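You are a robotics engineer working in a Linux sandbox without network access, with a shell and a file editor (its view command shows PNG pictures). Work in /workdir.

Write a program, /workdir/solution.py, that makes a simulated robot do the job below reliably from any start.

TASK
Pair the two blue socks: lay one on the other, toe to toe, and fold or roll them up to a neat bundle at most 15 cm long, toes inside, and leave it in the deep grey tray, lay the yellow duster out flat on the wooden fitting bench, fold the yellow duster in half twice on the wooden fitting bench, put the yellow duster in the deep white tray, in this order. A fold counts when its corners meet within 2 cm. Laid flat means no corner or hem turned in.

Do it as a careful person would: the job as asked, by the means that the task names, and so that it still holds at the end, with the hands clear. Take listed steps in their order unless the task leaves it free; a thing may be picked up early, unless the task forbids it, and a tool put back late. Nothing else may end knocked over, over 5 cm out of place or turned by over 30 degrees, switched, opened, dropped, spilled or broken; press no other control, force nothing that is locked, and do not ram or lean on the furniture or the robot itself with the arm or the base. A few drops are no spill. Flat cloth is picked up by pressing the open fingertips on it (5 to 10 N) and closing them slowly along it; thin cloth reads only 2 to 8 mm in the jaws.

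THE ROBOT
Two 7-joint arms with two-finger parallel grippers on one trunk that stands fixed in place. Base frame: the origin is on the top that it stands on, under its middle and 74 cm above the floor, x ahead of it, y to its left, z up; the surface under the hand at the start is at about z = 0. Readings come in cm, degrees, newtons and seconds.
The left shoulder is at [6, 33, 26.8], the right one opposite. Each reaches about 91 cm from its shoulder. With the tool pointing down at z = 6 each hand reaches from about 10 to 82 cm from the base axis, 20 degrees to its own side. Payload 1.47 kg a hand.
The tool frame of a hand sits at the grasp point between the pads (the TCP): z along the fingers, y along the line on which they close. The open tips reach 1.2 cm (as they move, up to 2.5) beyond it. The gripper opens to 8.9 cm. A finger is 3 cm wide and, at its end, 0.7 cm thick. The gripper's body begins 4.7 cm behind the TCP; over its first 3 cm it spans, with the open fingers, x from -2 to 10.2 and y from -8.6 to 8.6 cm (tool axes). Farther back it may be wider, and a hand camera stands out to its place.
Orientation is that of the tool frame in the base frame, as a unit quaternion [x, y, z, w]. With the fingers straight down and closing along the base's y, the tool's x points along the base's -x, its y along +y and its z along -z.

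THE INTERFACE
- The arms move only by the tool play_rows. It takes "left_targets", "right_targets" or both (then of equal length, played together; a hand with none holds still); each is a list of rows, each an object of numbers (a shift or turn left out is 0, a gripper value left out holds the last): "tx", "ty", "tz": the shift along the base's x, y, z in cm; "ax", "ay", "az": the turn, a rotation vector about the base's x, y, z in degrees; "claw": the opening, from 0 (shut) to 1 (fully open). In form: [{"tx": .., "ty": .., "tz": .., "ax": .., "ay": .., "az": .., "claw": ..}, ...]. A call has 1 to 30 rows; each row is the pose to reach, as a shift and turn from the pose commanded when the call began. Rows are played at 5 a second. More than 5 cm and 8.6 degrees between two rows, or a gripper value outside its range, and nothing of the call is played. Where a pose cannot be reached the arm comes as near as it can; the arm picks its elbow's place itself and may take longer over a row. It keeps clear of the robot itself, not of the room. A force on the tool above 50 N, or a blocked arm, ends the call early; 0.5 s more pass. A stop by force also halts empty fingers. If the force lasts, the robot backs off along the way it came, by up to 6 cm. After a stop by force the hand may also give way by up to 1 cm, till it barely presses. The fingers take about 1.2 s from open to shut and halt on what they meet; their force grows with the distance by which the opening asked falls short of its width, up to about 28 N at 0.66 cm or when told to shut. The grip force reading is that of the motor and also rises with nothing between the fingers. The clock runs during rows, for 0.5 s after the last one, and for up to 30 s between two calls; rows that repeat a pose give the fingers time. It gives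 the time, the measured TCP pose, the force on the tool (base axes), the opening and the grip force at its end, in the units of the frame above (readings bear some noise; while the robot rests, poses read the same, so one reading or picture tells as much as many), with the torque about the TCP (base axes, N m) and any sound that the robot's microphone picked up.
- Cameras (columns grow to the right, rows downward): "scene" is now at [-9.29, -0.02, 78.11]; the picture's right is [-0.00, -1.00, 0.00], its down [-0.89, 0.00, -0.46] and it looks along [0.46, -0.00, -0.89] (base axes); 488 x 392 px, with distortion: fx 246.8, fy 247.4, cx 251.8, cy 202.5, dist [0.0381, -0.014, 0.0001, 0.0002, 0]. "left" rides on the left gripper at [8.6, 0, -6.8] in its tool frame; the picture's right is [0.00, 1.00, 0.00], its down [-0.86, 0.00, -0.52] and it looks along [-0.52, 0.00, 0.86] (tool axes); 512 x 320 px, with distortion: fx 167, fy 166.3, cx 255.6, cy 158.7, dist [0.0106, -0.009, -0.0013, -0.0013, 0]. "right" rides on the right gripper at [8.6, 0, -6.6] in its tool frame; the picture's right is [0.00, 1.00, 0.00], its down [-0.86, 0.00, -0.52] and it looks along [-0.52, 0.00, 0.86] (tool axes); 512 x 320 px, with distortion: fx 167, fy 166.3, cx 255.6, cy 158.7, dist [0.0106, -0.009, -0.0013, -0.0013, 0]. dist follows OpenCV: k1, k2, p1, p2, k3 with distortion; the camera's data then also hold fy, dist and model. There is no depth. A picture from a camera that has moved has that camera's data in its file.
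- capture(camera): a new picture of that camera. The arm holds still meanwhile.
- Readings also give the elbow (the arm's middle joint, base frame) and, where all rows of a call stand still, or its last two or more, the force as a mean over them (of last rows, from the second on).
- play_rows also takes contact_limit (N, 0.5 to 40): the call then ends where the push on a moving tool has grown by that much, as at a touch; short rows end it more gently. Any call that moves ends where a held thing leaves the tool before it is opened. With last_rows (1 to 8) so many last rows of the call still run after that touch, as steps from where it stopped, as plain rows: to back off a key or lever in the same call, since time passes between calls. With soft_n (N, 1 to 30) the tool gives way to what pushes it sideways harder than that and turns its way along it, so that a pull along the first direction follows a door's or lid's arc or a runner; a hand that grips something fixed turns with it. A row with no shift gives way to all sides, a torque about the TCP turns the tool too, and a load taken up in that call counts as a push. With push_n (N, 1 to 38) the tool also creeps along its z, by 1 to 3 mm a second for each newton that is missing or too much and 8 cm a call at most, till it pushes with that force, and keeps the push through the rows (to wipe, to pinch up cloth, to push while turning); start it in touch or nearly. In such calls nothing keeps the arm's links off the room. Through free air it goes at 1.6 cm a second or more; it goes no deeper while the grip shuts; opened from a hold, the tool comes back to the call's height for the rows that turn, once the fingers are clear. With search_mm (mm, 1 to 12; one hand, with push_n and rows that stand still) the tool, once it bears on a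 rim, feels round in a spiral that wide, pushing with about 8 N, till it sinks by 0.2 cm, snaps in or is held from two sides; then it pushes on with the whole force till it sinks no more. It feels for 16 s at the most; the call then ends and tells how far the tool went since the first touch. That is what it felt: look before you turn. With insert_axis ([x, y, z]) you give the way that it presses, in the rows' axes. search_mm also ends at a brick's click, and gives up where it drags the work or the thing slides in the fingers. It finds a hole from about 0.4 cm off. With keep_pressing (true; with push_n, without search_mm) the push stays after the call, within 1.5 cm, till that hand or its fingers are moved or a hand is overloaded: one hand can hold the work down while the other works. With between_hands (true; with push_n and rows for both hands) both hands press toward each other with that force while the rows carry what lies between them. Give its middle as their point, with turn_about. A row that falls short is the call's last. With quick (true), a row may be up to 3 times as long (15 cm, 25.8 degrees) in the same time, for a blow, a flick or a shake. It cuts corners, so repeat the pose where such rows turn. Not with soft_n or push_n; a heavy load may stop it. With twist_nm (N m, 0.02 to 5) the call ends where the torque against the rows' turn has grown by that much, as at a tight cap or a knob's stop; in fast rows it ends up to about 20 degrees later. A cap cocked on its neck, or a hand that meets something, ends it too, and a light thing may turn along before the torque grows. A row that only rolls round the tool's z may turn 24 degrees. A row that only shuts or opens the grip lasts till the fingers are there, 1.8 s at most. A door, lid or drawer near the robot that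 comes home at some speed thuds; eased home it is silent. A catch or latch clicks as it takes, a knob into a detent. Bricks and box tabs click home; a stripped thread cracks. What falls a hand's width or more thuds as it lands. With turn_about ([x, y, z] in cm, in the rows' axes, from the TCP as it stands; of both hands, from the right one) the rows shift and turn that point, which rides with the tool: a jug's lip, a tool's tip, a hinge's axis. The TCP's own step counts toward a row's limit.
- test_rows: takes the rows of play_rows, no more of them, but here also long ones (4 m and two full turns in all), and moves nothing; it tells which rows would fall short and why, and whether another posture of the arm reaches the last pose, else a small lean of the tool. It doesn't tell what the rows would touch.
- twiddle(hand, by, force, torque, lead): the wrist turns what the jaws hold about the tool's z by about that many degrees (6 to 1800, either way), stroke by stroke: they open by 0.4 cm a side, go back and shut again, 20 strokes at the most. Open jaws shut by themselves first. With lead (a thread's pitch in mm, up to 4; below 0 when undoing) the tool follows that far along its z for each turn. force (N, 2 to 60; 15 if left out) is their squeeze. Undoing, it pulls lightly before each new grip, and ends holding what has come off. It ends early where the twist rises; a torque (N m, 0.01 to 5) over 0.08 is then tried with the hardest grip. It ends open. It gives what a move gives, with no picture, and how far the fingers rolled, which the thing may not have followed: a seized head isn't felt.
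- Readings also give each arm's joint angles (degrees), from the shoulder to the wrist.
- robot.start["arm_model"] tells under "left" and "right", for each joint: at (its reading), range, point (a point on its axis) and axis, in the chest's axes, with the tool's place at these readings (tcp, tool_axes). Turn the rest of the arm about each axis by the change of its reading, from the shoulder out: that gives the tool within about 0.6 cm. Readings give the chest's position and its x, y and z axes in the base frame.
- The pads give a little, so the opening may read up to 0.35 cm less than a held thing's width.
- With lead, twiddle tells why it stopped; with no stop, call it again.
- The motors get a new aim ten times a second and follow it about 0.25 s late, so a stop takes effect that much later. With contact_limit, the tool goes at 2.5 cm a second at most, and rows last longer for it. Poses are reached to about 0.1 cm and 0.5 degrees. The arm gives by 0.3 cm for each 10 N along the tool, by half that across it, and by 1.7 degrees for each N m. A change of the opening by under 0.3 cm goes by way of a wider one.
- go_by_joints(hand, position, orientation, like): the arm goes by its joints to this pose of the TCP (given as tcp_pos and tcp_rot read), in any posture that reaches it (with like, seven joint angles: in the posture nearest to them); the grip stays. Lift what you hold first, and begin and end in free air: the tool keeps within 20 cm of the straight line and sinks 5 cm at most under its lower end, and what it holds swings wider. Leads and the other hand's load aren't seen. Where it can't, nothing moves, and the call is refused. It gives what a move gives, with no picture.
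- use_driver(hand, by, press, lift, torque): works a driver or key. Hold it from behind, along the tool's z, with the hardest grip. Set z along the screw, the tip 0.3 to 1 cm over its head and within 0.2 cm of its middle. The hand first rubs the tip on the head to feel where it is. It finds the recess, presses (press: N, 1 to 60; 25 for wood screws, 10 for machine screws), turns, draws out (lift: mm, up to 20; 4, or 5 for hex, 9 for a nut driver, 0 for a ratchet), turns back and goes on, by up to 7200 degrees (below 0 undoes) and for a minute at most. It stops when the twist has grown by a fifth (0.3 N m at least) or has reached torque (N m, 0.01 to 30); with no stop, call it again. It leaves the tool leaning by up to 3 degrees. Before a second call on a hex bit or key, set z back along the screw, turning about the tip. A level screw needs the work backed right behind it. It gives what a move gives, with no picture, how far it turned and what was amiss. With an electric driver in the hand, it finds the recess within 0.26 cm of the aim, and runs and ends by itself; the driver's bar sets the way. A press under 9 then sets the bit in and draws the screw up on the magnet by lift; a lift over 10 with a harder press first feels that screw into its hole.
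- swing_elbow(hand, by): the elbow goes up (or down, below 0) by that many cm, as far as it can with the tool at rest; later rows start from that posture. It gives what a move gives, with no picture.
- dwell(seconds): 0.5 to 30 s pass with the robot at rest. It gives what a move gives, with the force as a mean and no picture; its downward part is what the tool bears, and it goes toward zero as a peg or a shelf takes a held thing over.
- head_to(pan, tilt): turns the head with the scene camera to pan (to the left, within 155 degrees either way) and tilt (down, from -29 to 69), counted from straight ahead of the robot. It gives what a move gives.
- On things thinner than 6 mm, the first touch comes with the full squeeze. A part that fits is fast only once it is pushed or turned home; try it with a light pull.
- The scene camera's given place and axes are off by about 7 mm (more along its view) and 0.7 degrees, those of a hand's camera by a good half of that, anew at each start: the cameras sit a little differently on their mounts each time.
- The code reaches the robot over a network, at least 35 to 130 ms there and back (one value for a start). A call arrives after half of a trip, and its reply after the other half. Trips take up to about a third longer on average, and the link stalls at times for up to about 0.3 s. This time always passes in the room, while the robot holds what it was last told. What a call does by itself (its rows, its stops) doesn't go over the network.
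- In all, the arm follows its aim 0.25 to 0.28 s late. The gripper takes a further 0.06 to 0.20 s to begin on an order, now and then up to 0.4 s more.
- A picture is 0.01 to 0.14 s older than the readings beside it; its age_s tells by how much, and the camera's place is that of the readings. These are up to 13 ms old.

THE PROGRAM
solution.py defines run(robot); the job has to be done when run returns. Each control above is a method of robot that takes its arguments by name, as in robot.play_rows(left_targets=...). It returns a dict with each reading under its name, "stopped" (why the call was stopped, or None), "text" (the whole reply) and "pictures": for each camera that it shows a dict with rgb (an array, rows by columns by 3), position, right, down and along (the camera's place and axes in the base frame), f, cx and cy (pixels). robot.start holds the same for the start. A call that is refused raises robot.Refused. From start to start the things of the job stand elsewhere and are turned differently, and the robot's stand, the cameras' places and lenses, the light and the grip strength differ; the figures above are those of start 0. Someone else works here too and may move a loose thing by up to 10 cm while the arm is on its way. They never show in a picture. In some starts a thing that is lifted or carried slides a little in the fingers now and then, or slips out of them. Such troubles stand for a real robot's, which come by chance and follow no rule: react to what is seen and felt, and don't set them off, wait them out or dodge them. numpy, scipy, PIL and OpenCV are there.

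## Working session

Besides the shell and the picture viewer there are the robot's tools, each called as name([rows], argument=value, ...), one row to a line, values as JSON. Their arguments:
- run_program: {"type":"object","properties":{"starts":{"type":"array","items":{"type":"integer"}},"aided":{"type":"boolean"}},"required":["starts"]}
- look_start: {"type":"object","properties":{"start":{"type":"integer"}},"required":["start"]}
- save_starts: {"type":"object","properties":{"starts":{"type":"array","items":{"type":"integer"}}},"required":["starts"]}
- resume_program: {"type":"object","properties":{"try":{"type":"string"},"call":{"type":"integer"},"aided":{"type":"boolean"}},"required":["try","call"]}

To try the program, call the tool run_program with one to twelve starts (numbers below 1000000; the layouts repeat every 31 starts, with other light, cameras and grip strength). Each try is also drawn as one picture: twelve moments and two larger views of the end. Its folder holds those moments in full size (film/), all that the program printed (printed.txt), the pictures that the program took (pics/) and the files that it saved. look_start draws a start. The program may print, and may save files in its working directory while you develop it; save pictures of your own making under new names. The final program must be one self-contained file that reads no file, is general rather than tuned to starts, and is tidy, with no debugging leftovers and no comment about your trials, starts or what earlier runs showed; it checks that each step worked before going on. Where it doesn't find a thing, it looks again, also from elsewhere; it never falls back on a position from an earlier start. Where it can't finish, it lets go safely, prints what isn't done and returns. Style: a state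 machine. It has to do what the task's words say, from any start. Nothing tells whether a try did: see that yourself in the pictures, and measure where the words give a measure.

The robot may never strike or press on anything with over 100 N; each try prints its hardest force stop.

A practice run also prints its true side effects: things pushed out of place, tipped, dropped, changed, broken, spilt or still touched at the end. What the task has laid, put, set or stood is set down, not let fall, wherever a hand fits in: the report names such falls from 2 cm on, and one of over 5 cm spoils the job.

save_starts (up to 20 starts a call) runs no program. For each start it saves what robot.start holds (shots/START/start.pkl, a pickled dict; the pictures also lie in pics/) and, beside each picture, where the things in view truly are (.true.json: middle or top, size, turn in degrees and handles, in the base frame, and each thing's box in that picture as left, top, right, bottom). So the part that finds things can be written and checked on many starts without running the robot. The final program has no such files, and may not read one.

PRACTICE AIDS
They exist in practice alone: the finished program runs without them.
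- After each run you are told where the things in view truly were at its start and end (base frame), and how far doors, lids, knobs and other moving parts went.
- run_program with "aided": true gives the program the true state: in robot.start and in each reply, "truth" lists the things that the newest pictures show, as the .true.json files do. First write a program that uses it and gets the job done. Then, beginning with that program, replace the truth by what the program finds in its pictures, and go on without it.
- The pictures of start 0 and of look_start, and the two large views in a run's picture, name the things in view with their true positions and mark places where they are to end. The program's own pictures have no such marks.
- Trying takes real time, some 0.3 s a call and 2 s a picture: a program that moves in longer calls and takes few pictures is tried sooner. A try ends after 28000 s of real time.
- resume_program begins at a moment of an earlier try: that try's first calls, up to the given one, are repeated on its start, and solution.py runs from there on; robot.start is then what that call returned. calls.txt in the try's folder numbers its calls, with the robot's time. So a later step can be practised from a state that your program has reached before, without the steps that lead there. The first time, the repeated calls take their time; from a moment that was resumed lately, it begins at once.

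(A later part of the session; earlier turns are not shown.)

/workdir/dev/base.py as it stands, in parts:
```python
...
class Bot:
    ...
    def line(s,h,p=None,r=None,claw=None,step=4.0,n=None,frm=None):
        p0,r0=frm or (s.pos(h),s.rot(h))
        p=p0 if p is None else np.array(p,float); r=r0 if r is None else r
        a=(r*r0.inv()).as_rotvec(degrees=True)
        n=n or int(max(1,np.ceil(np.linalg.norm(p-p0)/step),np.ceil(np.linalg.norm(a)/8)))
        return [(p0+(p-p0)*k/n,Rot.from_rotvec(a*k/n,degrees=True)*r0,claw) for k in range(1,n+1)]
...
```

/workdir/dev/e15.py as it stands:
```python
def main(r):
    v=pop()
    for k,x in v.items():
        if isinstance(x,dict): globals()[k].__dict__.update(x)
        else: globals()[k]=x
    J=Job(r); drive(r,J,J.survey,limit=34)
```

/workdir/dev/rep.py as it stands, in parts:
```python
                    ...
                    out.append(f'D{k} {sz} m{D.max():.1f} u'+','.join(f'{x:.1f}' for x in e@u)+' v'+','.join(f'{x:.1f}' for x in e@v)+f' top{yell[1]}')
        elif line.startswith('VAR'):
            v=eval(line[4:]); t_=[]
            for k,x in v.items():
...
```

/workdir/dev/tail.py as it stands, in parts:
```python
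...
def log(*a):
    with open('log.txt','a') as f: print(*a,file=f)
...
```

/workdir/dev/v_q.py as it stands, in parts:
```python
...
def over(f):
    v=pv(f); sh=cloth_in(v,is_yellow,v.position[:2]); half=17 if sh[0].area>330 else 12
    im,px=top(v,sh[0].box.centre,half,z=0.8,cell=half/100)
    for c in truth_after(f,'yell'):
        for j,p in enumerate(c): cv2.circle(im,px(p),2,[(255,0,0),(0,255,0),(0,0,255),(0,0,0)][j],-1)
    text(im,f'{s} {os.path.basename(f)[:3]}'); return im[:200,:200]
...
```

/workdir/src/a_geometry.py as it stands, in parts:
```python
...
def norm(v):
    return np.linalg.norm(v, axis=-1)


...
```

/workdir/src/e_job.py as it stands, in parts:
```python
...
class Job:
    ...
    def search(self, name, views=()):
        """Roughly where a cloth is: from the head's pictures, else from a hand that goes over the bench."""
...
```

View /workdir/view/a.png

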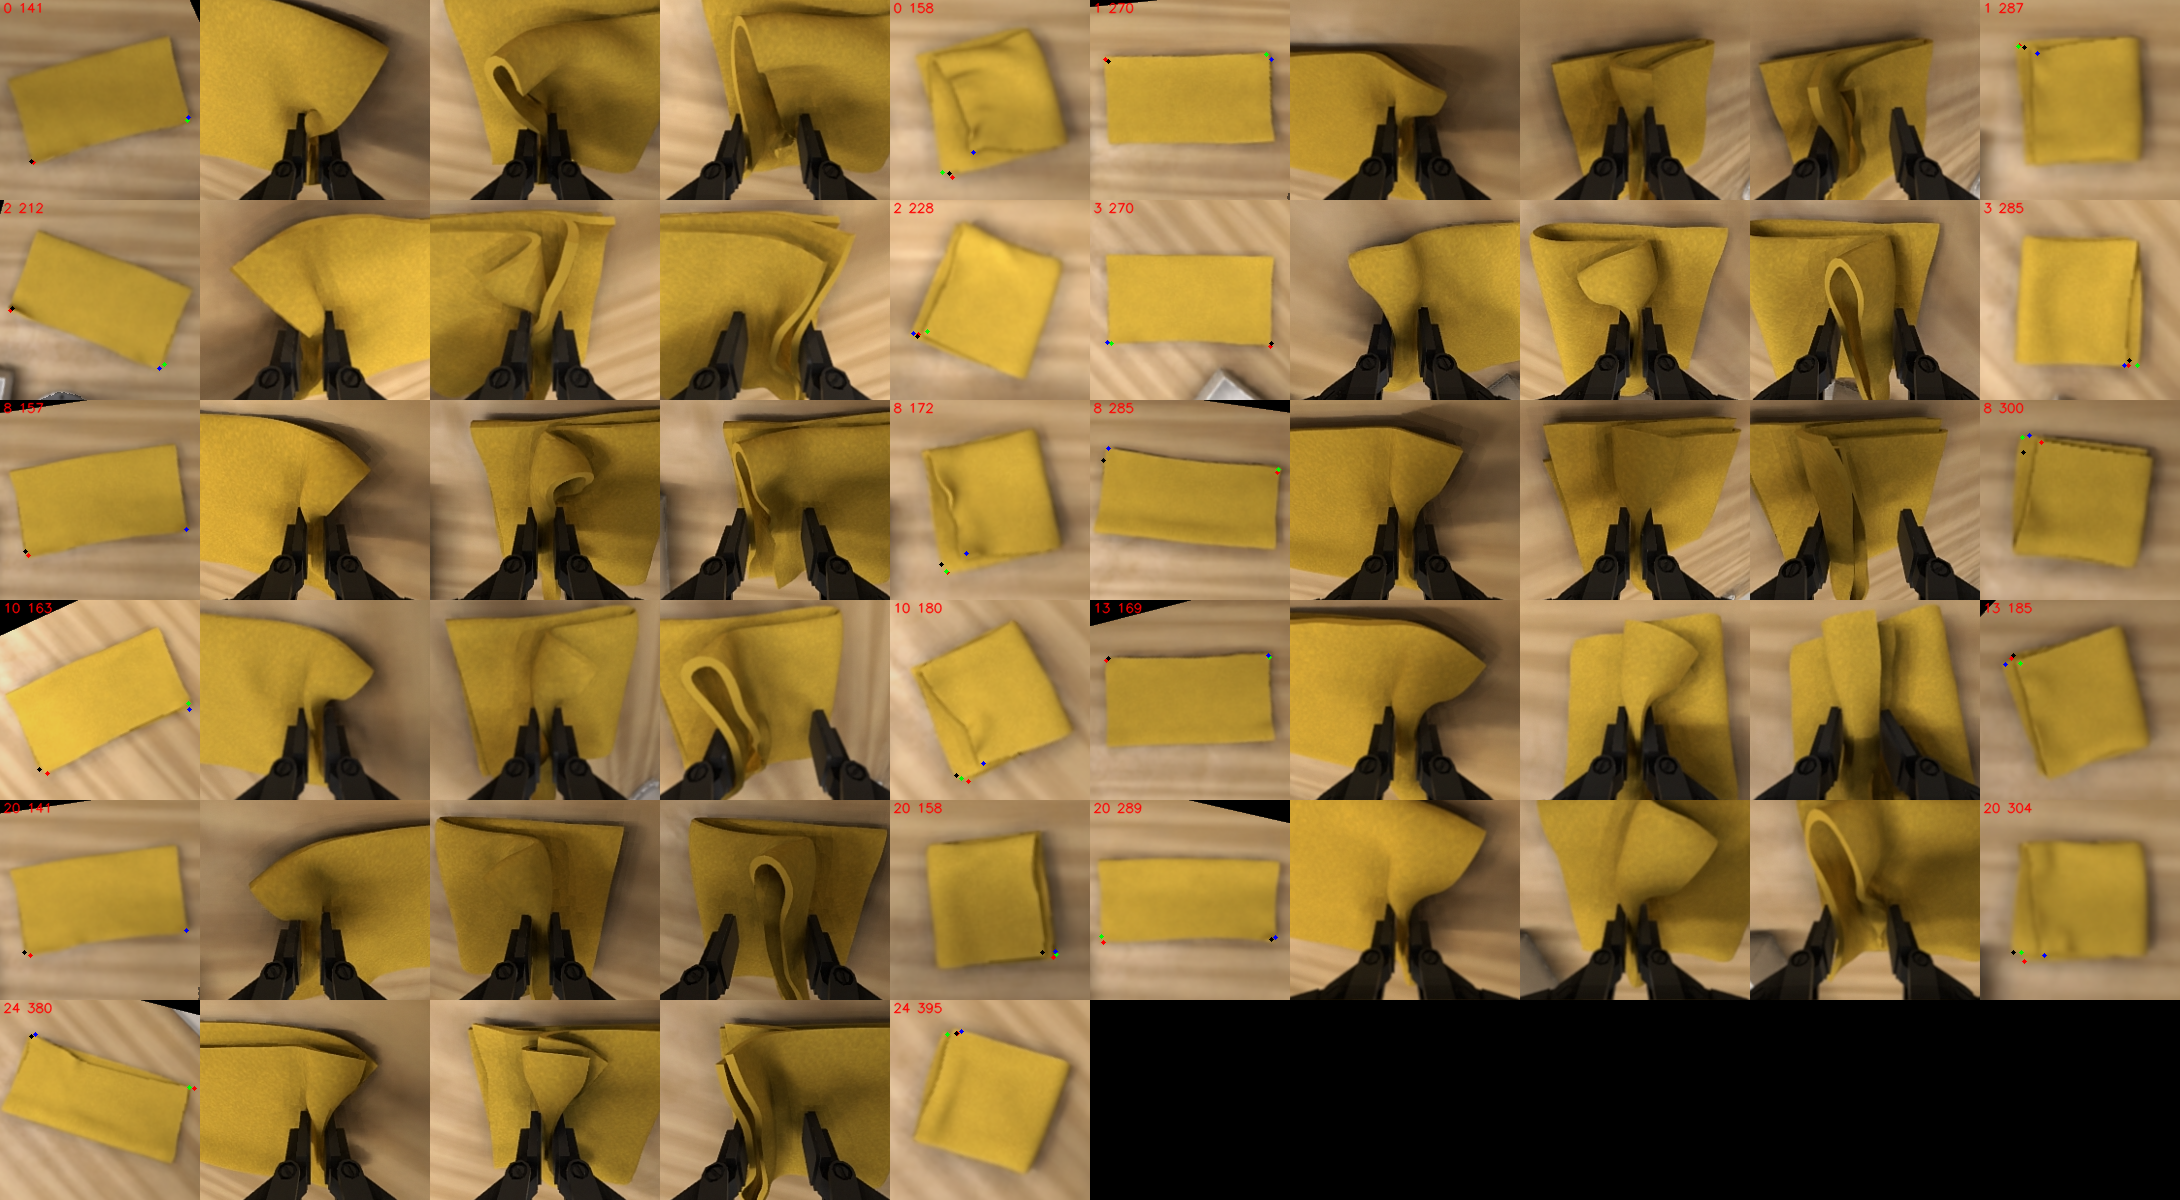

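```bash
cd /workdir; grep -h "^VAR" runs/02[4-7]_start*/log.txt | grep -i wipe | cut -c1-200 | head -20; grep -l -i wipe dev/*.py; R=028 P=stow_duster N=4 python dev/v_q.py 1 2 3 8:0 10 13 20 24
```

```text
VAR TOES_ACROSS=0,TOES=dict(lean=35),HEELS=dict(bite=3,lean=0),BUNDLE=dict(bite=5),GRIP_SIDE=180,HALVED=dict(bite=5,lean=45,height=2.3,jaws=3.5,short=3.5,wipe=5),QUARTERED=dict(bite=5.5)
VAR TOES_ACROSS=1,TOES=dict(lean=35,height=2.5),HEELS=dict(bite=4,lean=35,wipe=4),BUNDLE=dict(bite=8),GRIP_SIDE=180,HALVED=dict(bite=3.3,lean=0,short=3.6),QUARTERED=dict(bite=3.8)
VAR TOES_ACROSS=0,TOES=dict(lean=35,bite=3.5),HEELS=dict(bite=5.5,lean=35),BUNDLE=dict(bite=6.5),GRIP_SIDE=90,HALVED=dict(bite=3.3,lean=45,height=2.3,jaws=3,wipe=5,short=2.5),QUARTERED=dict(bite=5.5)
VAR TOES_ACROSS=1,TOES=dict(lean=20,height=2.2),HEELS=dict(bite=4,lean=0),BUNDLE=dict(bite=5),GRIP_SIDE=90,HALVED=dict(bite=4.2,lean=25,wipe=5,short=4),QUARTERED=dict(bite=3.8)
VAR TOES_ACROSS=1,TOES=dict(lean=35,height=2.5),HEELS=dict(bite=4,lean=35),BUNDLE=dict(bite=6.5),GRIP_SIDE=180,HALVED=dict(bite=4.2,lean=0,wipe=5),QUARTERED=dict(bite=6.5)
VAR TOES_ACROSS=0,TOES=dict(lean=0,wipe=4),HEELS=dict(bite=5.5,lean=0,wipe=5),BUNDLE=dict(bite=6.5),HALVED=dict(bite=4.2,lean=25,height=3,jaws=5,short=4),QUARTERED=dict(bite=6.5)
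VAR TOES_ACROSS=1,TOES=dict(lean=0),HEELS=dict(bite=4,lean=0,wipe=4),BUNDLE=dict(bite=5),HALVED=dict(bite=3.3,lean=0,wipe=5,short=3.6),QUARTERED=dict(bite=4.5)
VAR TOES_ACROSS=1,TOES=dict(lean=35,height=2.5),HEELS=dict(bite=4,lean=35,wipe=4,short=2),BUNDLE=dict(bite=8),HALVED=dict(bite=3.3,lean=0,short=4.3),QUARTERED=dict(bite=3.8)
VAR TOES_ACROSS=0,TOES=dict(lean=0,wipe=4),HEELS=dict(bite=5.5,lean=0,wipe=5,short=3),BUNDLE=dict(bite=5),HALVED=dict(bite=4.2,lean=25,height=3,jaws=5,short=4.7),QUARTERED=dict(bite=4.5),DUSTER_SIDE=1
VAR TOES_ACROSS=0,TOES=dict(lean=35,bite=3.5),HEELS=dict(bite=5.5,lean=35,short=2),BUNDLE=dict(bite=6.5),GRIP_SIDE=90,HALVED=dict(bite=3.3,lean=45,height=2.3,jaws=3,wipe=5,short=3.3),QUARTERED=dict(bi
VAR TOES_ACROSS=1,TOES=dict(lean=20,height=2.2),HEELS=dict(bite=4,lean=0,short=1.5),BUNDLE=dict(bite=5),GRIP_SIDE=-90,HALVED=dict(bite=4.2,lean=25,wipe=5,short=4.7),QUARTERED=dict(bite=3.2)
VAR TOES_ACROSS=0,TOES=dict(lean=35,wipe=4),HEELS=dict(bite=4,lean=35,wipe=4,short=1),BUNDLE=dict(bite=4),HALVED=dict(bite=5,lean=45,height=2.3,jaws=3.5,short=4.7,wipe=5),QUARTERED=dict(bite=4.5,press
VAR TOES_ACROSS=1,TOES=dict(lean=35,height=2.5),HEELS=dict(bite=4,lean=35,short=2),BUNDLE=dict(bite=6.5),HALVED=dict(bite=4.2,lean=0,wipe=5,short=5),QUARTERED=dict(bite=6.5)
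VAR TOES_ACROSS=1,TOES=dict(lean=0),HEELS=dict(bite=4,lean=0,wipe=4,short=2.5),BUNDLE=dict(bite=5),HALVED=dict(bite=3.3,lean=0,wipe=5,short=4.3),QUARTERED=dict(bite=4.5),DUSTER_SIDE=-90
dev/d1.py
dev/d2.py
dev/e10.py
dev/e7.py
dev/e9.py
dev/rep.pyTraceback (most recent call last):
  File "/workdir/dev/v_q.py", line 18, in <module>
    row=[over(fs[i-1])]+[np.clip(pv(f).rgb[70:270,141:371],0,255).astype(np.uint8) for f in fs[i+1:j][:n]]
         ~~~~^^^^^^^^^
  File "/workdir/dev/v_q.py", line 7, in over
    v=pv(f); sh=cloth_in(v,is_yellow,v.position[:2]); half=17 if sh[0].area>330 else 12
                                                                 ~~^^^
IndexError: list index out of range
```

View /workdir/view/a.png

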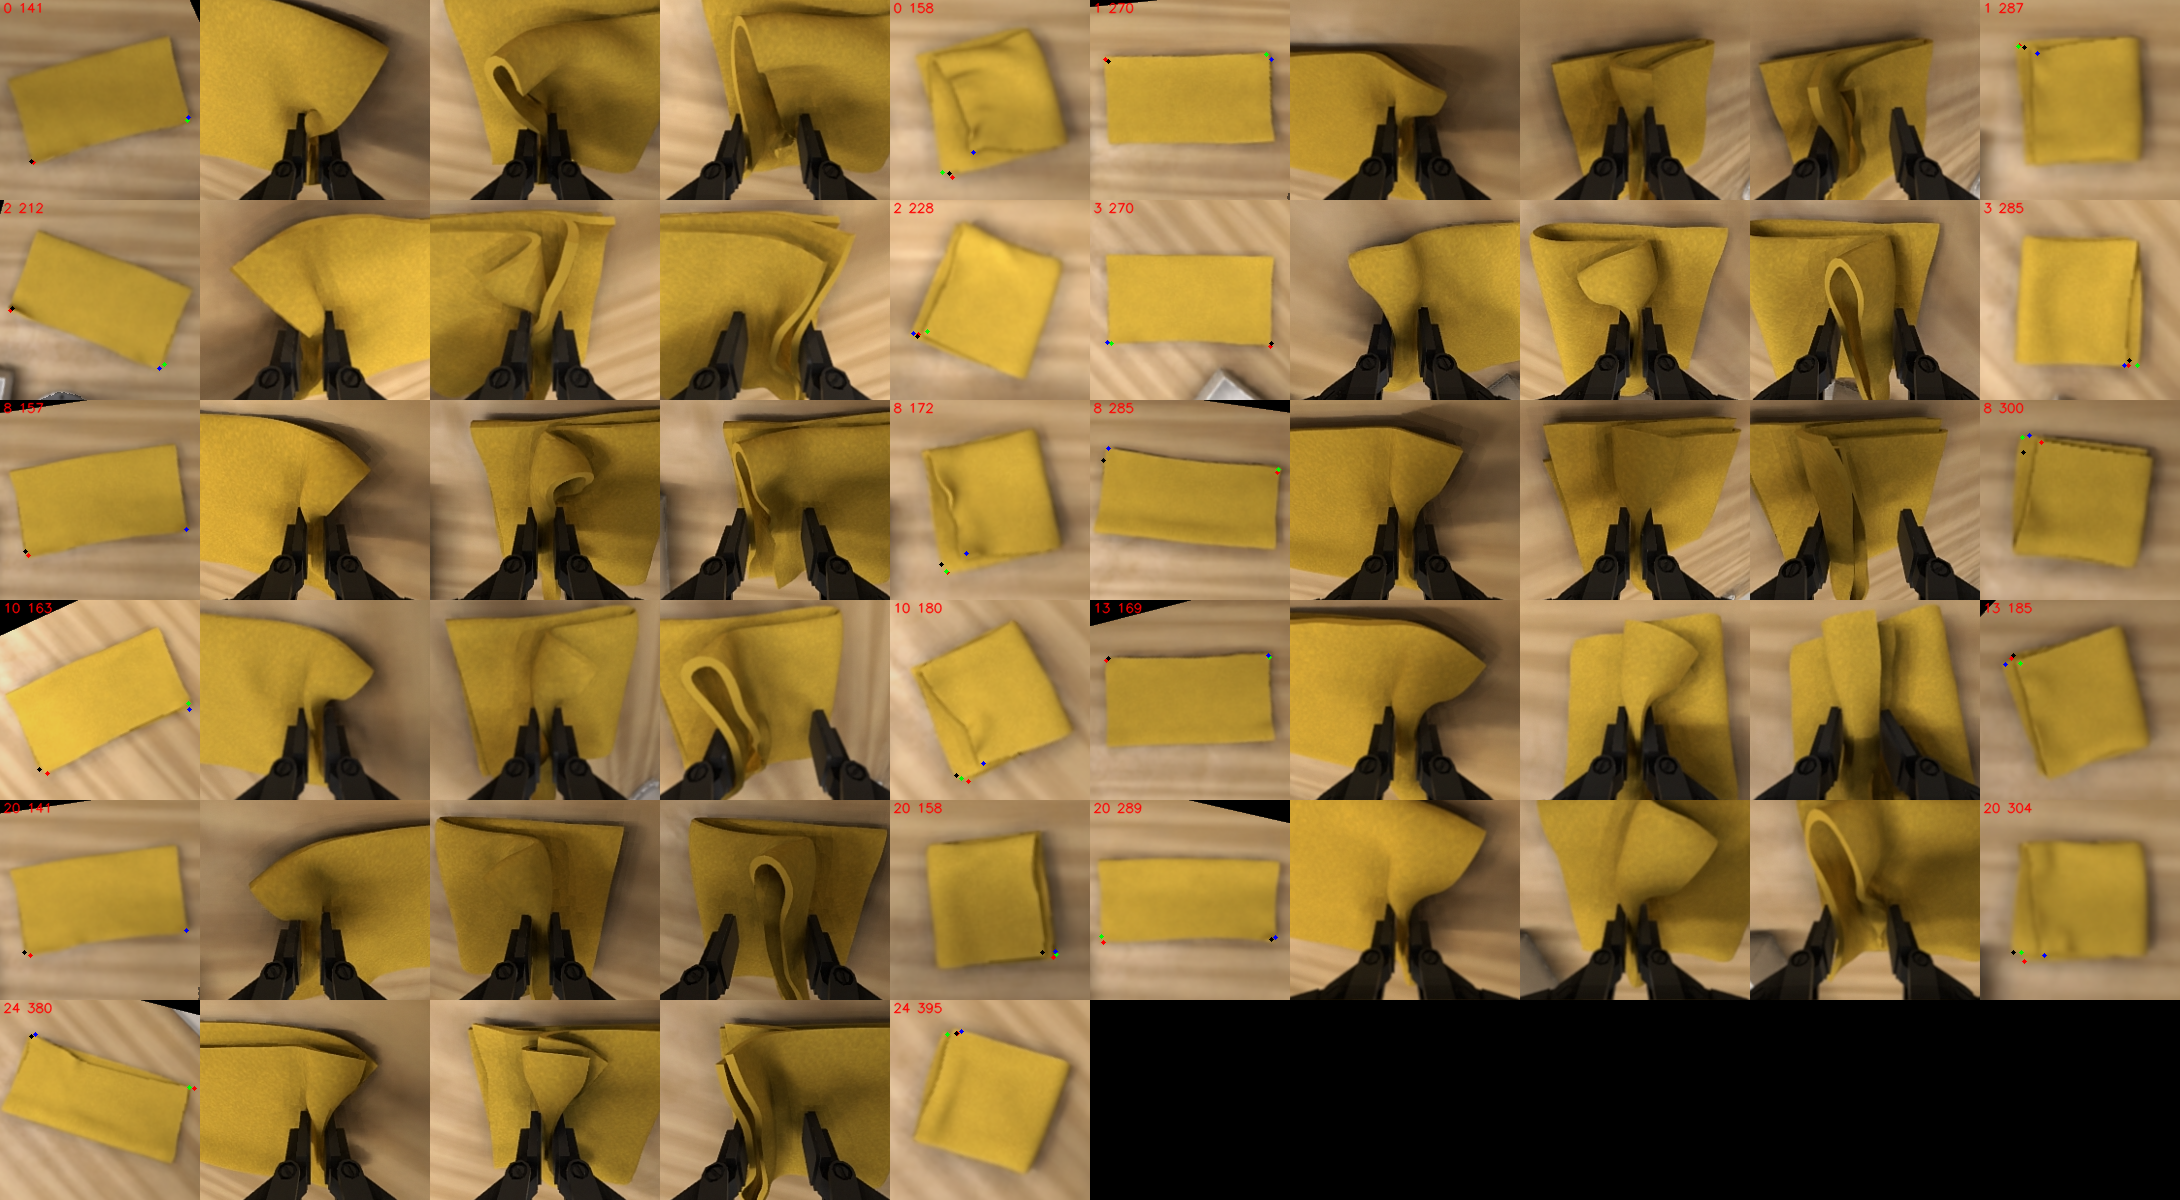

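```bash
cd /workdir; python - <<'E'
s=open('dev/v_q.py').read()
s=s.replace("row=[over(fs[i-1])]","row=[over([f for f in fs[:i] if 'inspect' in f][-1])]").replace("for f in fs[i+1:j][:n]]","for f in (fs[i+1:j] if 'quarter' in pat else [fs[i+1]]+fs[j-2:j])[:n]]")
open('dev/v_q.py','w').write(s)
E
R=028 P=stow_duster N=3 python dev/v_q.py 0 1 2 3 8 10 13 20 24; for s in 0 1 2 3 8 10 13 20 24; do echo -n "$s: "; awk '/^== /{st=$2} /^HELD/{printf "%s=%s ",substr(st,6,6),$2}' runs/028_start$s/log.txt; echo; done
```

```text
0: toes=0.45 heels=0.96 socks=1.68 in_qua=0.76 duster=1.61 
1: toes=0.47 heels=0.74 socks=1.62 in_qua=1.04 duster=1.67 
2: toes=0.47 heels=0.82 socks=1.26 in_qua=1.33 duster=1.52 
3: toes=0.66 heels=0.79 socks=1.49 in_qua=1.75 duster=1.78 
8: toes=0.49 heels=1.02 socks=1.64 in_qua=1.1 duster=1.67 in_qua=0.95 duster=1.61 
10: toes=0.59 heels=0.79 socks=1.71 in_qua=0.94 duster=1.57 
13: toes=0.47 heels=0.84 socks=1.63 in_qua=1.35 duster=1.58 
20: toes=0.57 heels=0.7 socks=1.31 in_qua=1.32 duster=1.03 in_qua=0.82 duster=1.42 
24: toes=0.43 heels=0.7 socks=1.71 in_qua=0.9 duster=0.99 
```

View /workdir/view/a.png

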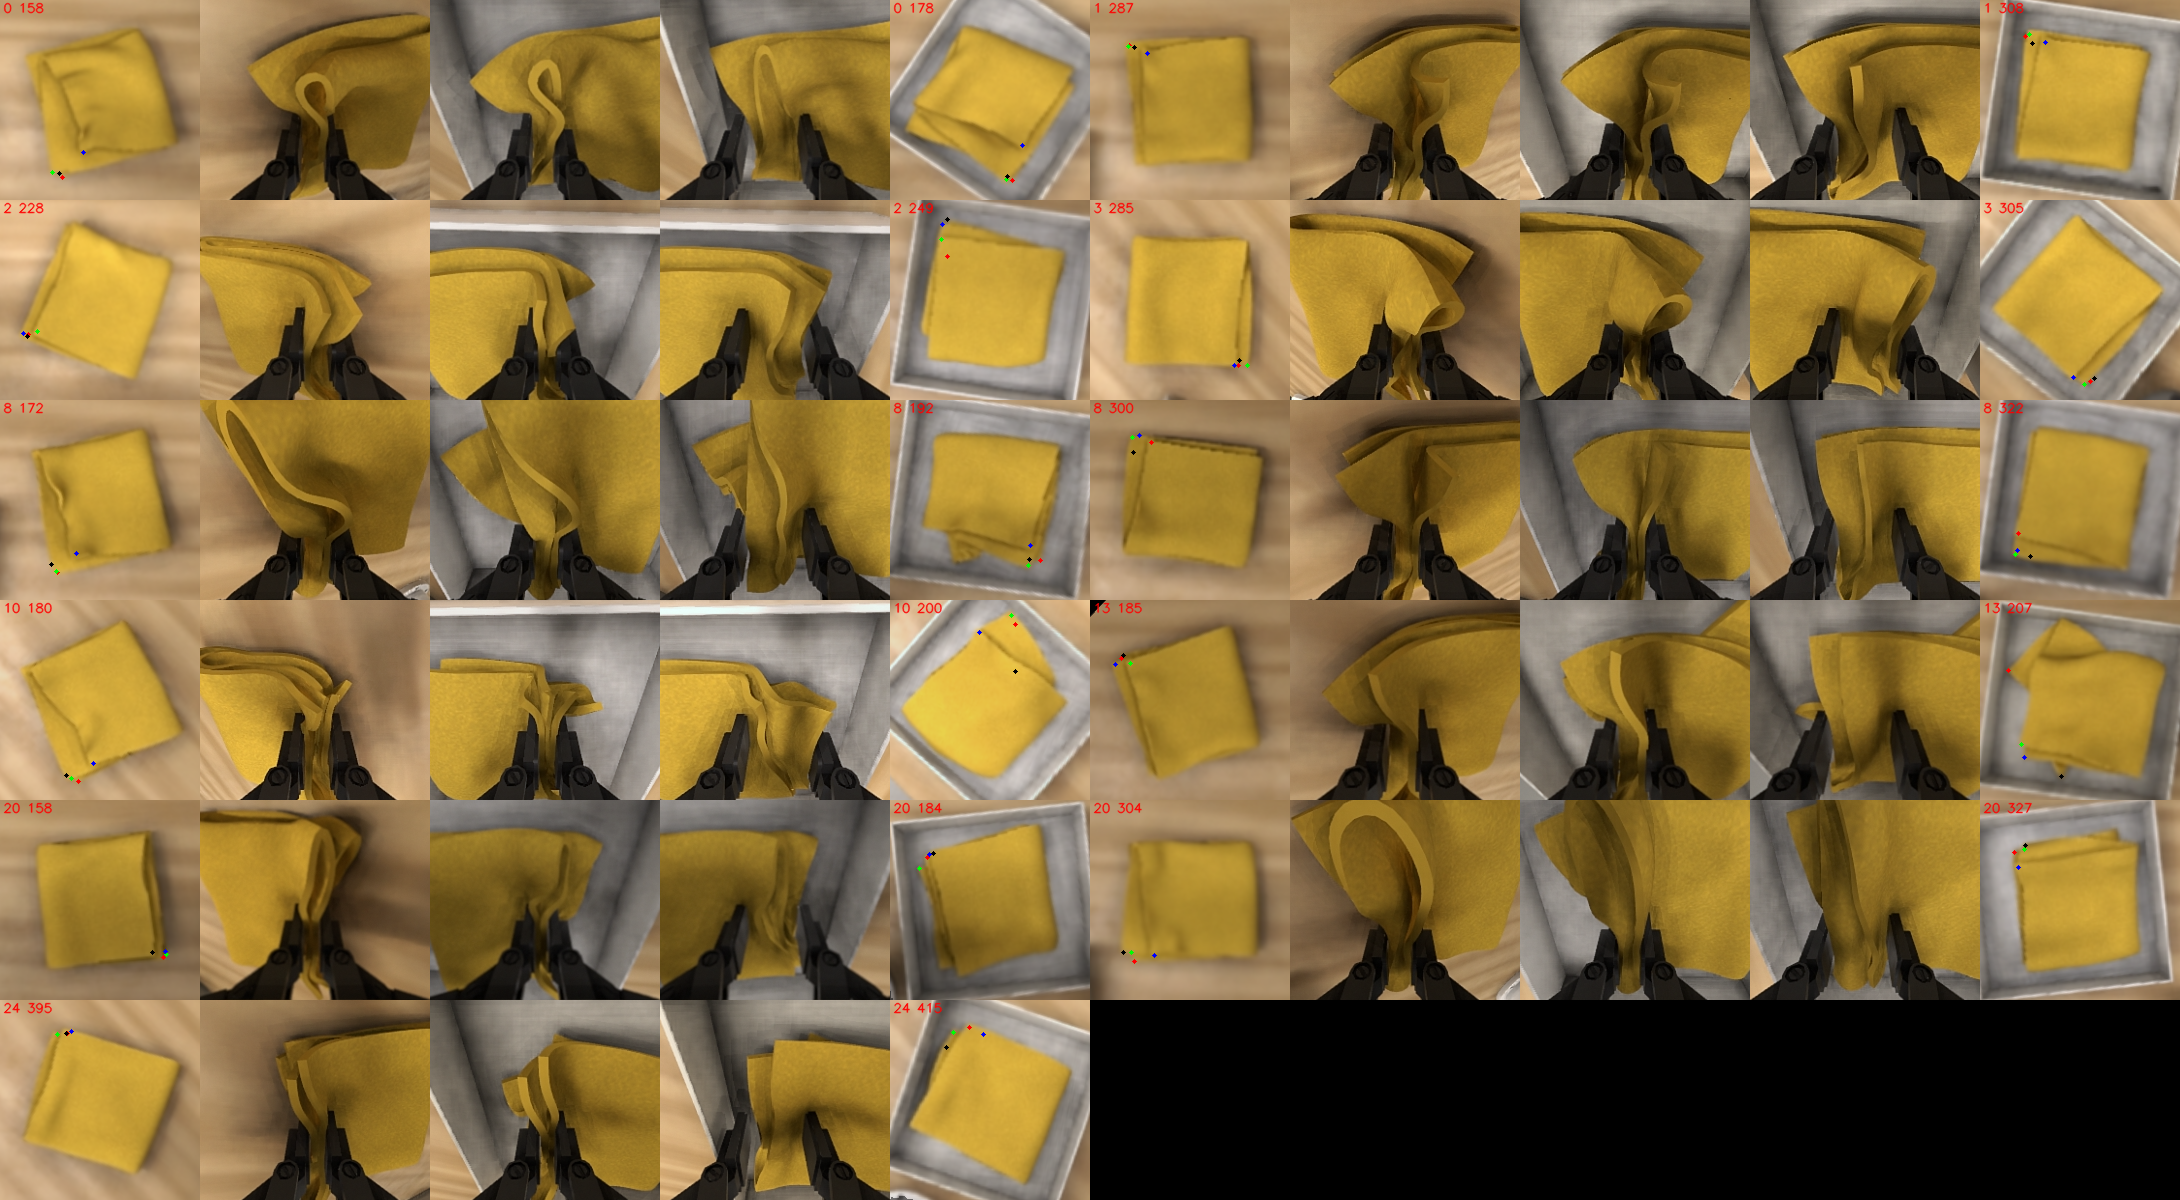

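```bash
cd /workdir; for d in runs/027_start*; do s=${d##*start}; echo -n "$s "; grep -h "^VAR" $d/log.txt | sed -E 's/.*(QUARTERED.*)/\1/' | tr '\n' ' '; echo; done; python - <<'E'
import re
s=open('/workdir/dev/rep.py').read()
s=s.replace("elif line.startswith('VAR'):\n","elif line.startswith('VAR') and line[4]=='{':\n")
open('/workdir/dev/rep.py','w').write(s)
E
ONLY=d python dev/rep.py 027 | sed -E 's/D0 [0-9.]+( [0-9:x.]+)? \| //g' | cut -c1-600; grep -n "DUSTER_SIDE" src_v3/*.py dev/e15.py | head
```

```text
0 QUARTERED=dict(bite=4.5),DUSTER_SIDE=90 
1 QUARTERED=dict(bite=3.8) 
14 QUARTERED=dict(bite=5.5),DUSTER_SIDE=-90 
16 QUARTERED=dict(bite=4.5),DUSTER_SIDE=180 
19 QUARTERED=dict(bite=5.5),DUSTER_SIDE=90 
2 QUARTERED=dict(bite=3.2) 
24 QUARTERED=dict(bite=4.5,press=0.7) 
3 QUARTERED=dict(bite=6.5) 
30 QUARTERED=dict(bite=4.5),DUSTER_SIDE=-90 
5 QUARTERED=dict(bite=6.5,press=0.7) 
7 QUARTERED=dict(bite=5.5),DUSTER_SIDE=180 
9 QUARTERED=dict(bite=4.5) 
0 (L0,397.7s) !stow_socks: the grey tray is not where it was | D1 431:28.8x15.5 m0.9,1.1 | D2 230:15.7x15.4 m3.3 u0.2,-0.6,-3.1 v0.9,0.9,0.7 top3.4 | D3 272:22.7x14.6 m14.7 u4.5,14.6,11.6 v-2.8,-1.9,-1.3 top7.1
1 (L1,372.5s) D1 427:28.9x15.5 m0.8,1.7 | D2 221:15.2x15.2 m2.6 u0.6,0.0,-2.0 v-0.7,-0.3,-1.3 top5.3 | !stow_duster: the white tray is not where it was
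2 (L2,396.4s) !stow_socks: the grey tray is not where it was | !stow_socks: the grey tray is not where it was | D1 415:28.6x15.5 m0.4,1.2 | !fold_in_quarter: the right hand fell short
3 (L3,448.1s) !survey: stopped (right hand): the arm was blocked (forearm on somethin | D1 444:31.3x14.7 m1.5,1.9 | D2 236:17.0x14.6 m5.0 u0.0,0.1,-4.3 v1.9,1.4,-0.6 top5.8 | D3 211:15.8x14.3 m4.6 u2.4,3.8,-0.8 v2.0,0.4,0.9 top6.1
5 (L5,405.7s) !spread_duster: the right arm would touch a wall | !spread_duster: stopped in row 15 (right hand): the arm was blocked (forearm o | !inspect_duster0: no clear view of the duster | !inspect_duster0: no clear view of the duster | D0 0.55
7 (L7,376.9s) D1 416:28.4x15.3 m0.3,1.0 | D2 217:15.4x14.6 m1.3 u0.2,0.1,-1.0 v0.1,-0.1,-0.6 top3.6 | D3 206:15.9x14.3 m1.6 u0.4,0.1,-1.2 v0.6,1.2,1.1 top4.3
9 (L9,471.4s) D1 417:28.5x15.3 m0.2,0.6 | D2 217:15.4x14.5 m1.6 u-0.4,0.0,-1.5 v0.7,0.2,0.5 top3.5 | !stow_duster: the white tray is not where it was | D2 154:17.3x10.7 m5.8 u0.8,-2.3,-2.2 v-0.9,4.0,4.0 top7.8 | !stow_duster: the right hand fell short | D2 210:17.8x15.8 m5.2 u5.0,1.6,4.7 v1.6,-1.7,0.2 top6.8 | !stow_duster: the white tray is not where it was | D2 209:19.2x15.1 m5.2 u-0.9,1.7,0.6 v5.1,1.1,4.6 top6.7 | !stow_duster: the white tray is not where it was
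14 (L14,525.0s) D1 414:28.7x15.0 m0.4,0.9 | D2 271:20.5x17.8 m15.5 u-15.1,-0.7,-0.3 v3.7,0.5,-1.1 top3.9 | !stow_duster: the white tray is not where it was | D2 175:21.5x12.1 m16.6 u-0.5,-14.8,-0.2 v-1.2,-7.7,-0.6 top7.1 | !stow_duster: the white tray is not where it was | D2 197:18.9x14.4 m14.4 u3.9,3.6,-6.7 v-5.6,-2.4,-12.5 top9.0 | !stow_duster: the left hand holds nothing | D2 216:19.0x14.8 m13.0 u1.7,2.7,-7.4 v-1.6,-6.9,-10.6 top7.3 | !stow_duster: the white tray is not where it was
16 (L16,475.6s) D1 420:28.8x15.2 m0.4,0.7 | D2 226:15.4x15.3 m1.8 u-0.2,1.2,-0.6 v0.4,0.1,-0.2 top3.5 | !stow_duster: the white tray is not where it was | D2 171:16.2x16.2 m12.6 u-2.2,-11.9,-8.8 v1.7,4.1,5.9 top7.8 | D3 250:20.0x17.1 m16.4 u-12.3,-12.8,-15.7 v-0.2,-4.8,-4.8 top5.6
19 (L19,390.7s) !stow_socks: the grey tray is not where it was | D1 420:28.7x15.3 m0.2,0.9 | D2 275:20.8x17.8 m15.4 u14.1,14.0,15.0 v-2.9,-2.7,-3.5 top3.6 | !stow_duster: the white tray is not where it was
24 (L24,430.6s) !spread_duster: stopped in row 8 (right hand): the arm was blocked (forearm on | !spread_duster: stopped in row 10 (right hand): the arm was blocked (forearm o | D1 431:28.9x15.5 m0.4,0.8 | D2 218:15.5x14.8 m1.8 u0.4,0.6,-1.1 v0.1,-0.5,-1.1 top3.3 | D3 208:15.0x14.9 m4.8 u4.8,4.2,3.5 v0.2,1.8,1.8 top4.2
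30 (L30,474.5s) D1 433:29.2x15.4 m0.7,1.2 | D2 230:15.9x15.3 m3.2 u-0.0,-1.4,-3.1 v1.2,1.6,0.4 top4.4 | !stow_duster: the white tray is not where it was | D2 181:15.9x14.9 m9.5 u0.8,0.5,-1.4 v-9.4,-0.7,-2.2 top7.9 | !stow_duster: the right hand fell short | D2 179:16.0x14.8 m9.5 u0.6,0.5,-1.4 v-9.4,-0.7,-2.2 top7.9 | !stow_duster: the right hand fell short | D2 179:16.0x14.7 m9.5 u0.6,0.5,-1.4 v-9.4,-0.7,-2.2 top7.9 | !stow_duster: the right hand fell short
src_v3/e_job.py:12:DUSTER_SIDE = 0.0
src_v3/e_job.py:318:        self.over = turned(self.stow("duster", QUARTERED, turned(self.over, DUSTER_SIDE), "white"), -DUSTER_SIDE)
```

```bash
cd /workdir; cat > dev/t_f2.py <<'E'
import sys,glob,json,re,numpy as np
# for each second fold: corner offsets before and after, by layer, along the fold (u) and toward the open side (v)
N=lambda v:np.linalg.norm(v,axis=-1)
for run in sys.argv[1:]:
  for d in sorted(glob.glob(f'/workdir/runs/{run}_start*'),key=lambda d:int(d.split('start')[1])):
    state='';prev=None;var='';held=None;last=None
    for line in open(d+'/log.txt'):
        if line.startswith('=='): state=line[3:].strip()
        elif line.startswith('VAR'):
            m=re.search(r"HALVED'?[=:] ?(dict)?[({](.*?)[)}]",line); var=re.sub(r"[' ]|wipe': 0,|height.*?,|jaws.*?,",'',m[2]) if m else var
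        elif line.startswith('HELD') and 'quarter' in state: held=line[5:].strip()
        elif line.startswith('     T yell'): last=np.array(json.loads(line[12:line.index(' top')])); top=line.split()[-3]
        elif line.startswith('SEEN') and state=='inspect_duster1': prev=last
        elif line.startswith('SEEN') and state=='inspect_duster2' and prev is not None:
            mv=N((last-prev)[:,:2]); c=np.argsort(-mv)[:2]; f=np.argsort(-mv)[2:]
            l4,l3=c[np.argsort(prev[c,2])]; l1,l2=f[np.argsort(prev[f,2])]
            u=prev[f,:2].mean(0)-prev[c,:2].mean(0); u/=N(u); v=np.array([-u[1],u[0]])
            P=lambda a:'(%4.1f,%4.1f)'%(a[:2]@u,a[:2]@v)
            D=N(last[:,None,:2]-last[:,:2]).max()
            print(d[-11:].replace('_start',':'),'before L4-L3',P(prev[l3]-prev[l4]),'L2',P(prev[l2]-prev[l1]),'| L2',P(last[l2]-last[l1]),'L3',P(last[l3]-last[l1]),'L4-L3',P(last[l4]-last[l3]),'m%.1f'%D,'top',top,'w',held,var,'z',last[[l1,l2,l3,l4],2].tolist())
            prev=None
E
python dev/t_f2.py 026 027 028
```

```text
/026:0 before L4-L3 ( 0.8,-1.0) L2 ( 0.8, 0.2) | L2 ( 0.9, 0.1) L3 ( 2.4, 0.5) L4-L3 (-0.8, 0.7) m2.5 top 3.5 w None bite=5,lean=45,short=3.5,wipe=5 z [0.3, 0.8, 0.8, 2.1]
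/027:0 before L4-L3 ( 0.1,-1.1) L2 ( 0.2,-0.8) | L2 ( 0.1,-0.9) L3 (-0.6,-0.9) L4-L3 (-2.5, 0.3) m3.3 top 3.4 w None bite=2.6,lean=25,short=3.2 z [0.3, 0.9, 1.4, 2.0]
/027:1 before L4-L3 ( 0.6,-1.6) L2 ( 0.6, 0.6) | L2 ( 0.5, 0.7) L3 ( 0.0, 0.3) L4-L3 (-2.0, 0.9) m2.6 top 5.3 w None bite=3.3,lean=0,short=4.3 z [0.3, 0.8, 1.7, 3.8]
/027:3 before L4-L3 ( 0.2,-1.5) L2 (-0.0,-1.9) | L2 ( 0.1,-1.9) L3 ( 0.1,-1.4) L4-L3 (-4.4, 2.0) m5.0 top 5.8 w None bite=4.2,lean=0,wipe=5,short=5 z [0.3, 0.4, 1.2, 3.0]
/027:7 before L4-L3 ( 0.7,-0.7) L2 ( 0.0, 0.3) | L2 ( 0.2,-0.1) L3 ( 0.1, 0.1) L4-L3 (-1.1, 0.5) m1.3 top 3.6 w None bite=4.2,lean=0,short=5 z [0.3, 1.2, 1.8, 2.3]
/027:9 before L4-L3 ( 0.2,-0.1) L2 (-0.5,-0.2) | L2 (-0.4,-0.7) L3 ( 0.0,-0.2) L4-L3 (-1.5,-0.2) m1.6 top 3.5 w None bite=4.2,lean=45,short=4 z [0.3, 1.1, 1.5, 2.1]
027:14 before L4-L3 ( 0.5,-0.7) L2 (-0.4, 0.2) | L2 (-0.7, 0.5) L3 (-0.3,-1.1) L4-L3 (-14.7, 5.0) m15.5 top 3.9 w None bite=3.3,lean=45,short=3.3 z [0.3, 1.3, 1.4, 0.3]
027:16 before L4-L3 ( 0.7, 0.2) L2 (-0.2, 0.3) | L2 (-0.2, 0.4) L3 ( 1.2, 0.2) L4-L3 (-1.8,-0.3) m1.8 top 3.5 w None bite=4.2,lean=25,short=4.7 z [0.3, 0.8, 1.2, 3.0]
027:19 before L4-L3 ( 0.6,-0.6) L2 (-0.2,-0.0) | L2 (-0.1,-0.3) L3 ( 0.9, 0.5) L4-L3 (-15.0,-3.4) m15.4 top 3.6 w None bite=3.3,lean=45,wipe=5,short=3.3 z [0.3, 1.1, 1.4, 0.3]
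027:24 before L4-L3 ( 0.3,-0.7) L2 ( 0.4,-0.1) | L2 ( 0.4,-0.1) L3 ( 0.6, 0.5) L4-L3 (-1.7, 0.5) m1.8 top 3.3 w None bite=5,lean=45,short=4.7,wipe=5 z [0.3, 0.9, 1.4, 2.5]
027:30 before L4-L3 ( 0.4, 0.5) L2 ( 0.1, 1.2) | L2 (-0.0, 1.2) L3 (-1.4, 1.6) L4-L3 (-1.7,-1.2) m3.2 top 4.4 w None bite=3.3,lean=0,wipe=5,short=4.3 z [0.3, 0.8, 1.1, 2.6]
/028:0 before L4-L3 ( 0.2, 0.5) L2 (-0.2, 0.3) | L2 (-0.3, 0.5) L3 ( 0.7,-0.3) L4-L3 (-4.2,-1.4) m4.5 top 4.5 w 0.76 aside:2,bite:5,lean:0,short:5.6 z [0.4, 1.0, 1.4, 2.1]
/028:1 before L4-L3 ( 0.8,-0.9) L2 ( 0.6,-0.4) | L2 ( 0.6,-0.3) L3 ( 0.7,-0.1) L4-L3 (-2.3, 0.8) m2.4 top 3.3 w 1.04 aside:2,bite:5,lean:45,short:4.5 z [0.3, 0.9, 2.0, 3.3]
/028:2 before L4-L3 ( 0.5, 0.9) L2 (-0.0,-0.4) | L2 ( 0.0, 0.2) L3 ( 0.6, 0.1) L4-L3 (-1.5,-0.9) m1.7 top 3.3 w 1.33 aside:0,bite:5,lean:45,short:4.5 z [0.3, 1.2, 1.7, 2.2]
/028:3 before L4-L3 ( 0.6,-0.3) L2 (-0.1,-0.6) | L2 (-0.1,-0.6) L3 ( 1.0,-0.6) L4-L3 (-1.6,-0.0) m1.6 top 3.4 w 1.75 aside:0,bite:6,lean:0,short:6.3 z [0.3, 0.9, 1.6, 2.2]
/028:8 before L4-L3 (-0.1, 0.0) L2 (-0.5, 0.9) | L2 (-0.5, 1.1) L3 (-0.5, 1.0) L4-L3 (-2.7,-1.8) m3.3 top 4.3 w 1.1 aside:0,bite:4.2,lean:0,short:5 z [0.3, 0.9, 1.5, 3.9]
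/028:8 before L4-L3 (-0.1,-0.5) L2 (-0.6,-2.2) | L2 (-0.6,-2.1) L3 ( 0.3,-1.8) L4-L3 (-2.3, 0.4) m2.5 top 4.3 w 0.95 aside:0,bite:5,lean:25,short:5.2 z [0.4, 0.3, 0.8, 2.2]
028:10 before L4-L3 (-0.2,-1.0) L2 (-0.9, 1.1) | L2 (-1.0, 1.3) L3 (-0.3, 0.6) L4-L3 (-3.2,-0.5) m3.5 top 3.8 w 0.94 aside:0,bite:5,lean:25,short:5.2 z [0.3, 0.9, 1.1, 2.2]
028:13 before L4-L3 ( 0.2,-0.3) L2 (-0.3,-0.4) | L2 (-0.2,-0.4) L3 ( 0.7, 0.7) L4-L3 (-1.7,-0.2) m1.7 top 3.3 w 1.35 aside:0,bite:6,lean:45,short:5.2 z [0.3, 0.7, 1.8, 2.2]
028:15 before L4-L3 (-0.6, 1.0) L2 ( 1.9, 3.5) | L2 ( 1.8, 3.7) L3 ( 2.8, 2.1) L4-L3 (-3.5,-1.3) m4.1 top 4.2 w 1.08 aside:0,bite:6,lean:0,short:6.3 z [0.3, 0.4, 0.3, 2.1]
028:20 before L4-L3 ( 0.9,-0.6) L2 (-0.1,-0.1) | L2 ( 0.1,-0.3) L3 (-0.4,-0.7) L4-L3 (-1.2, 0.8) m1.7 top 4.0 w 1.32 aside:0,bite:5,lean:25,short:5.2 z [0.3, 1.3, 1.7, 2.2]
028:20 before L4-L3 ( 0.6, 0.2) L2 (-0.3, 1.0) | L2 (-0.4, 1.1) L3 ( 0.9,-0.0) L4-L3 (-3.7, 0.4) m3.7 top 4.9 w 0.82 aside:2,bite:5,lean:0,short:5.6 z [0.3, 0.8, 1.2, 2.3]
028:24 before L4-L3 ( 0.8, 0.2) L2 (-0.6,-0.4) | L2 (-0.5,-0.4) L3 ( 1.0, 0.5) L4-L3 (-1.1,-0.6) m1.7 top 3.7 w 0.9 aside:0,bite:5,lean:0,short:5.6 z [0.3, 0.8, 1.7, 2.1]
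```

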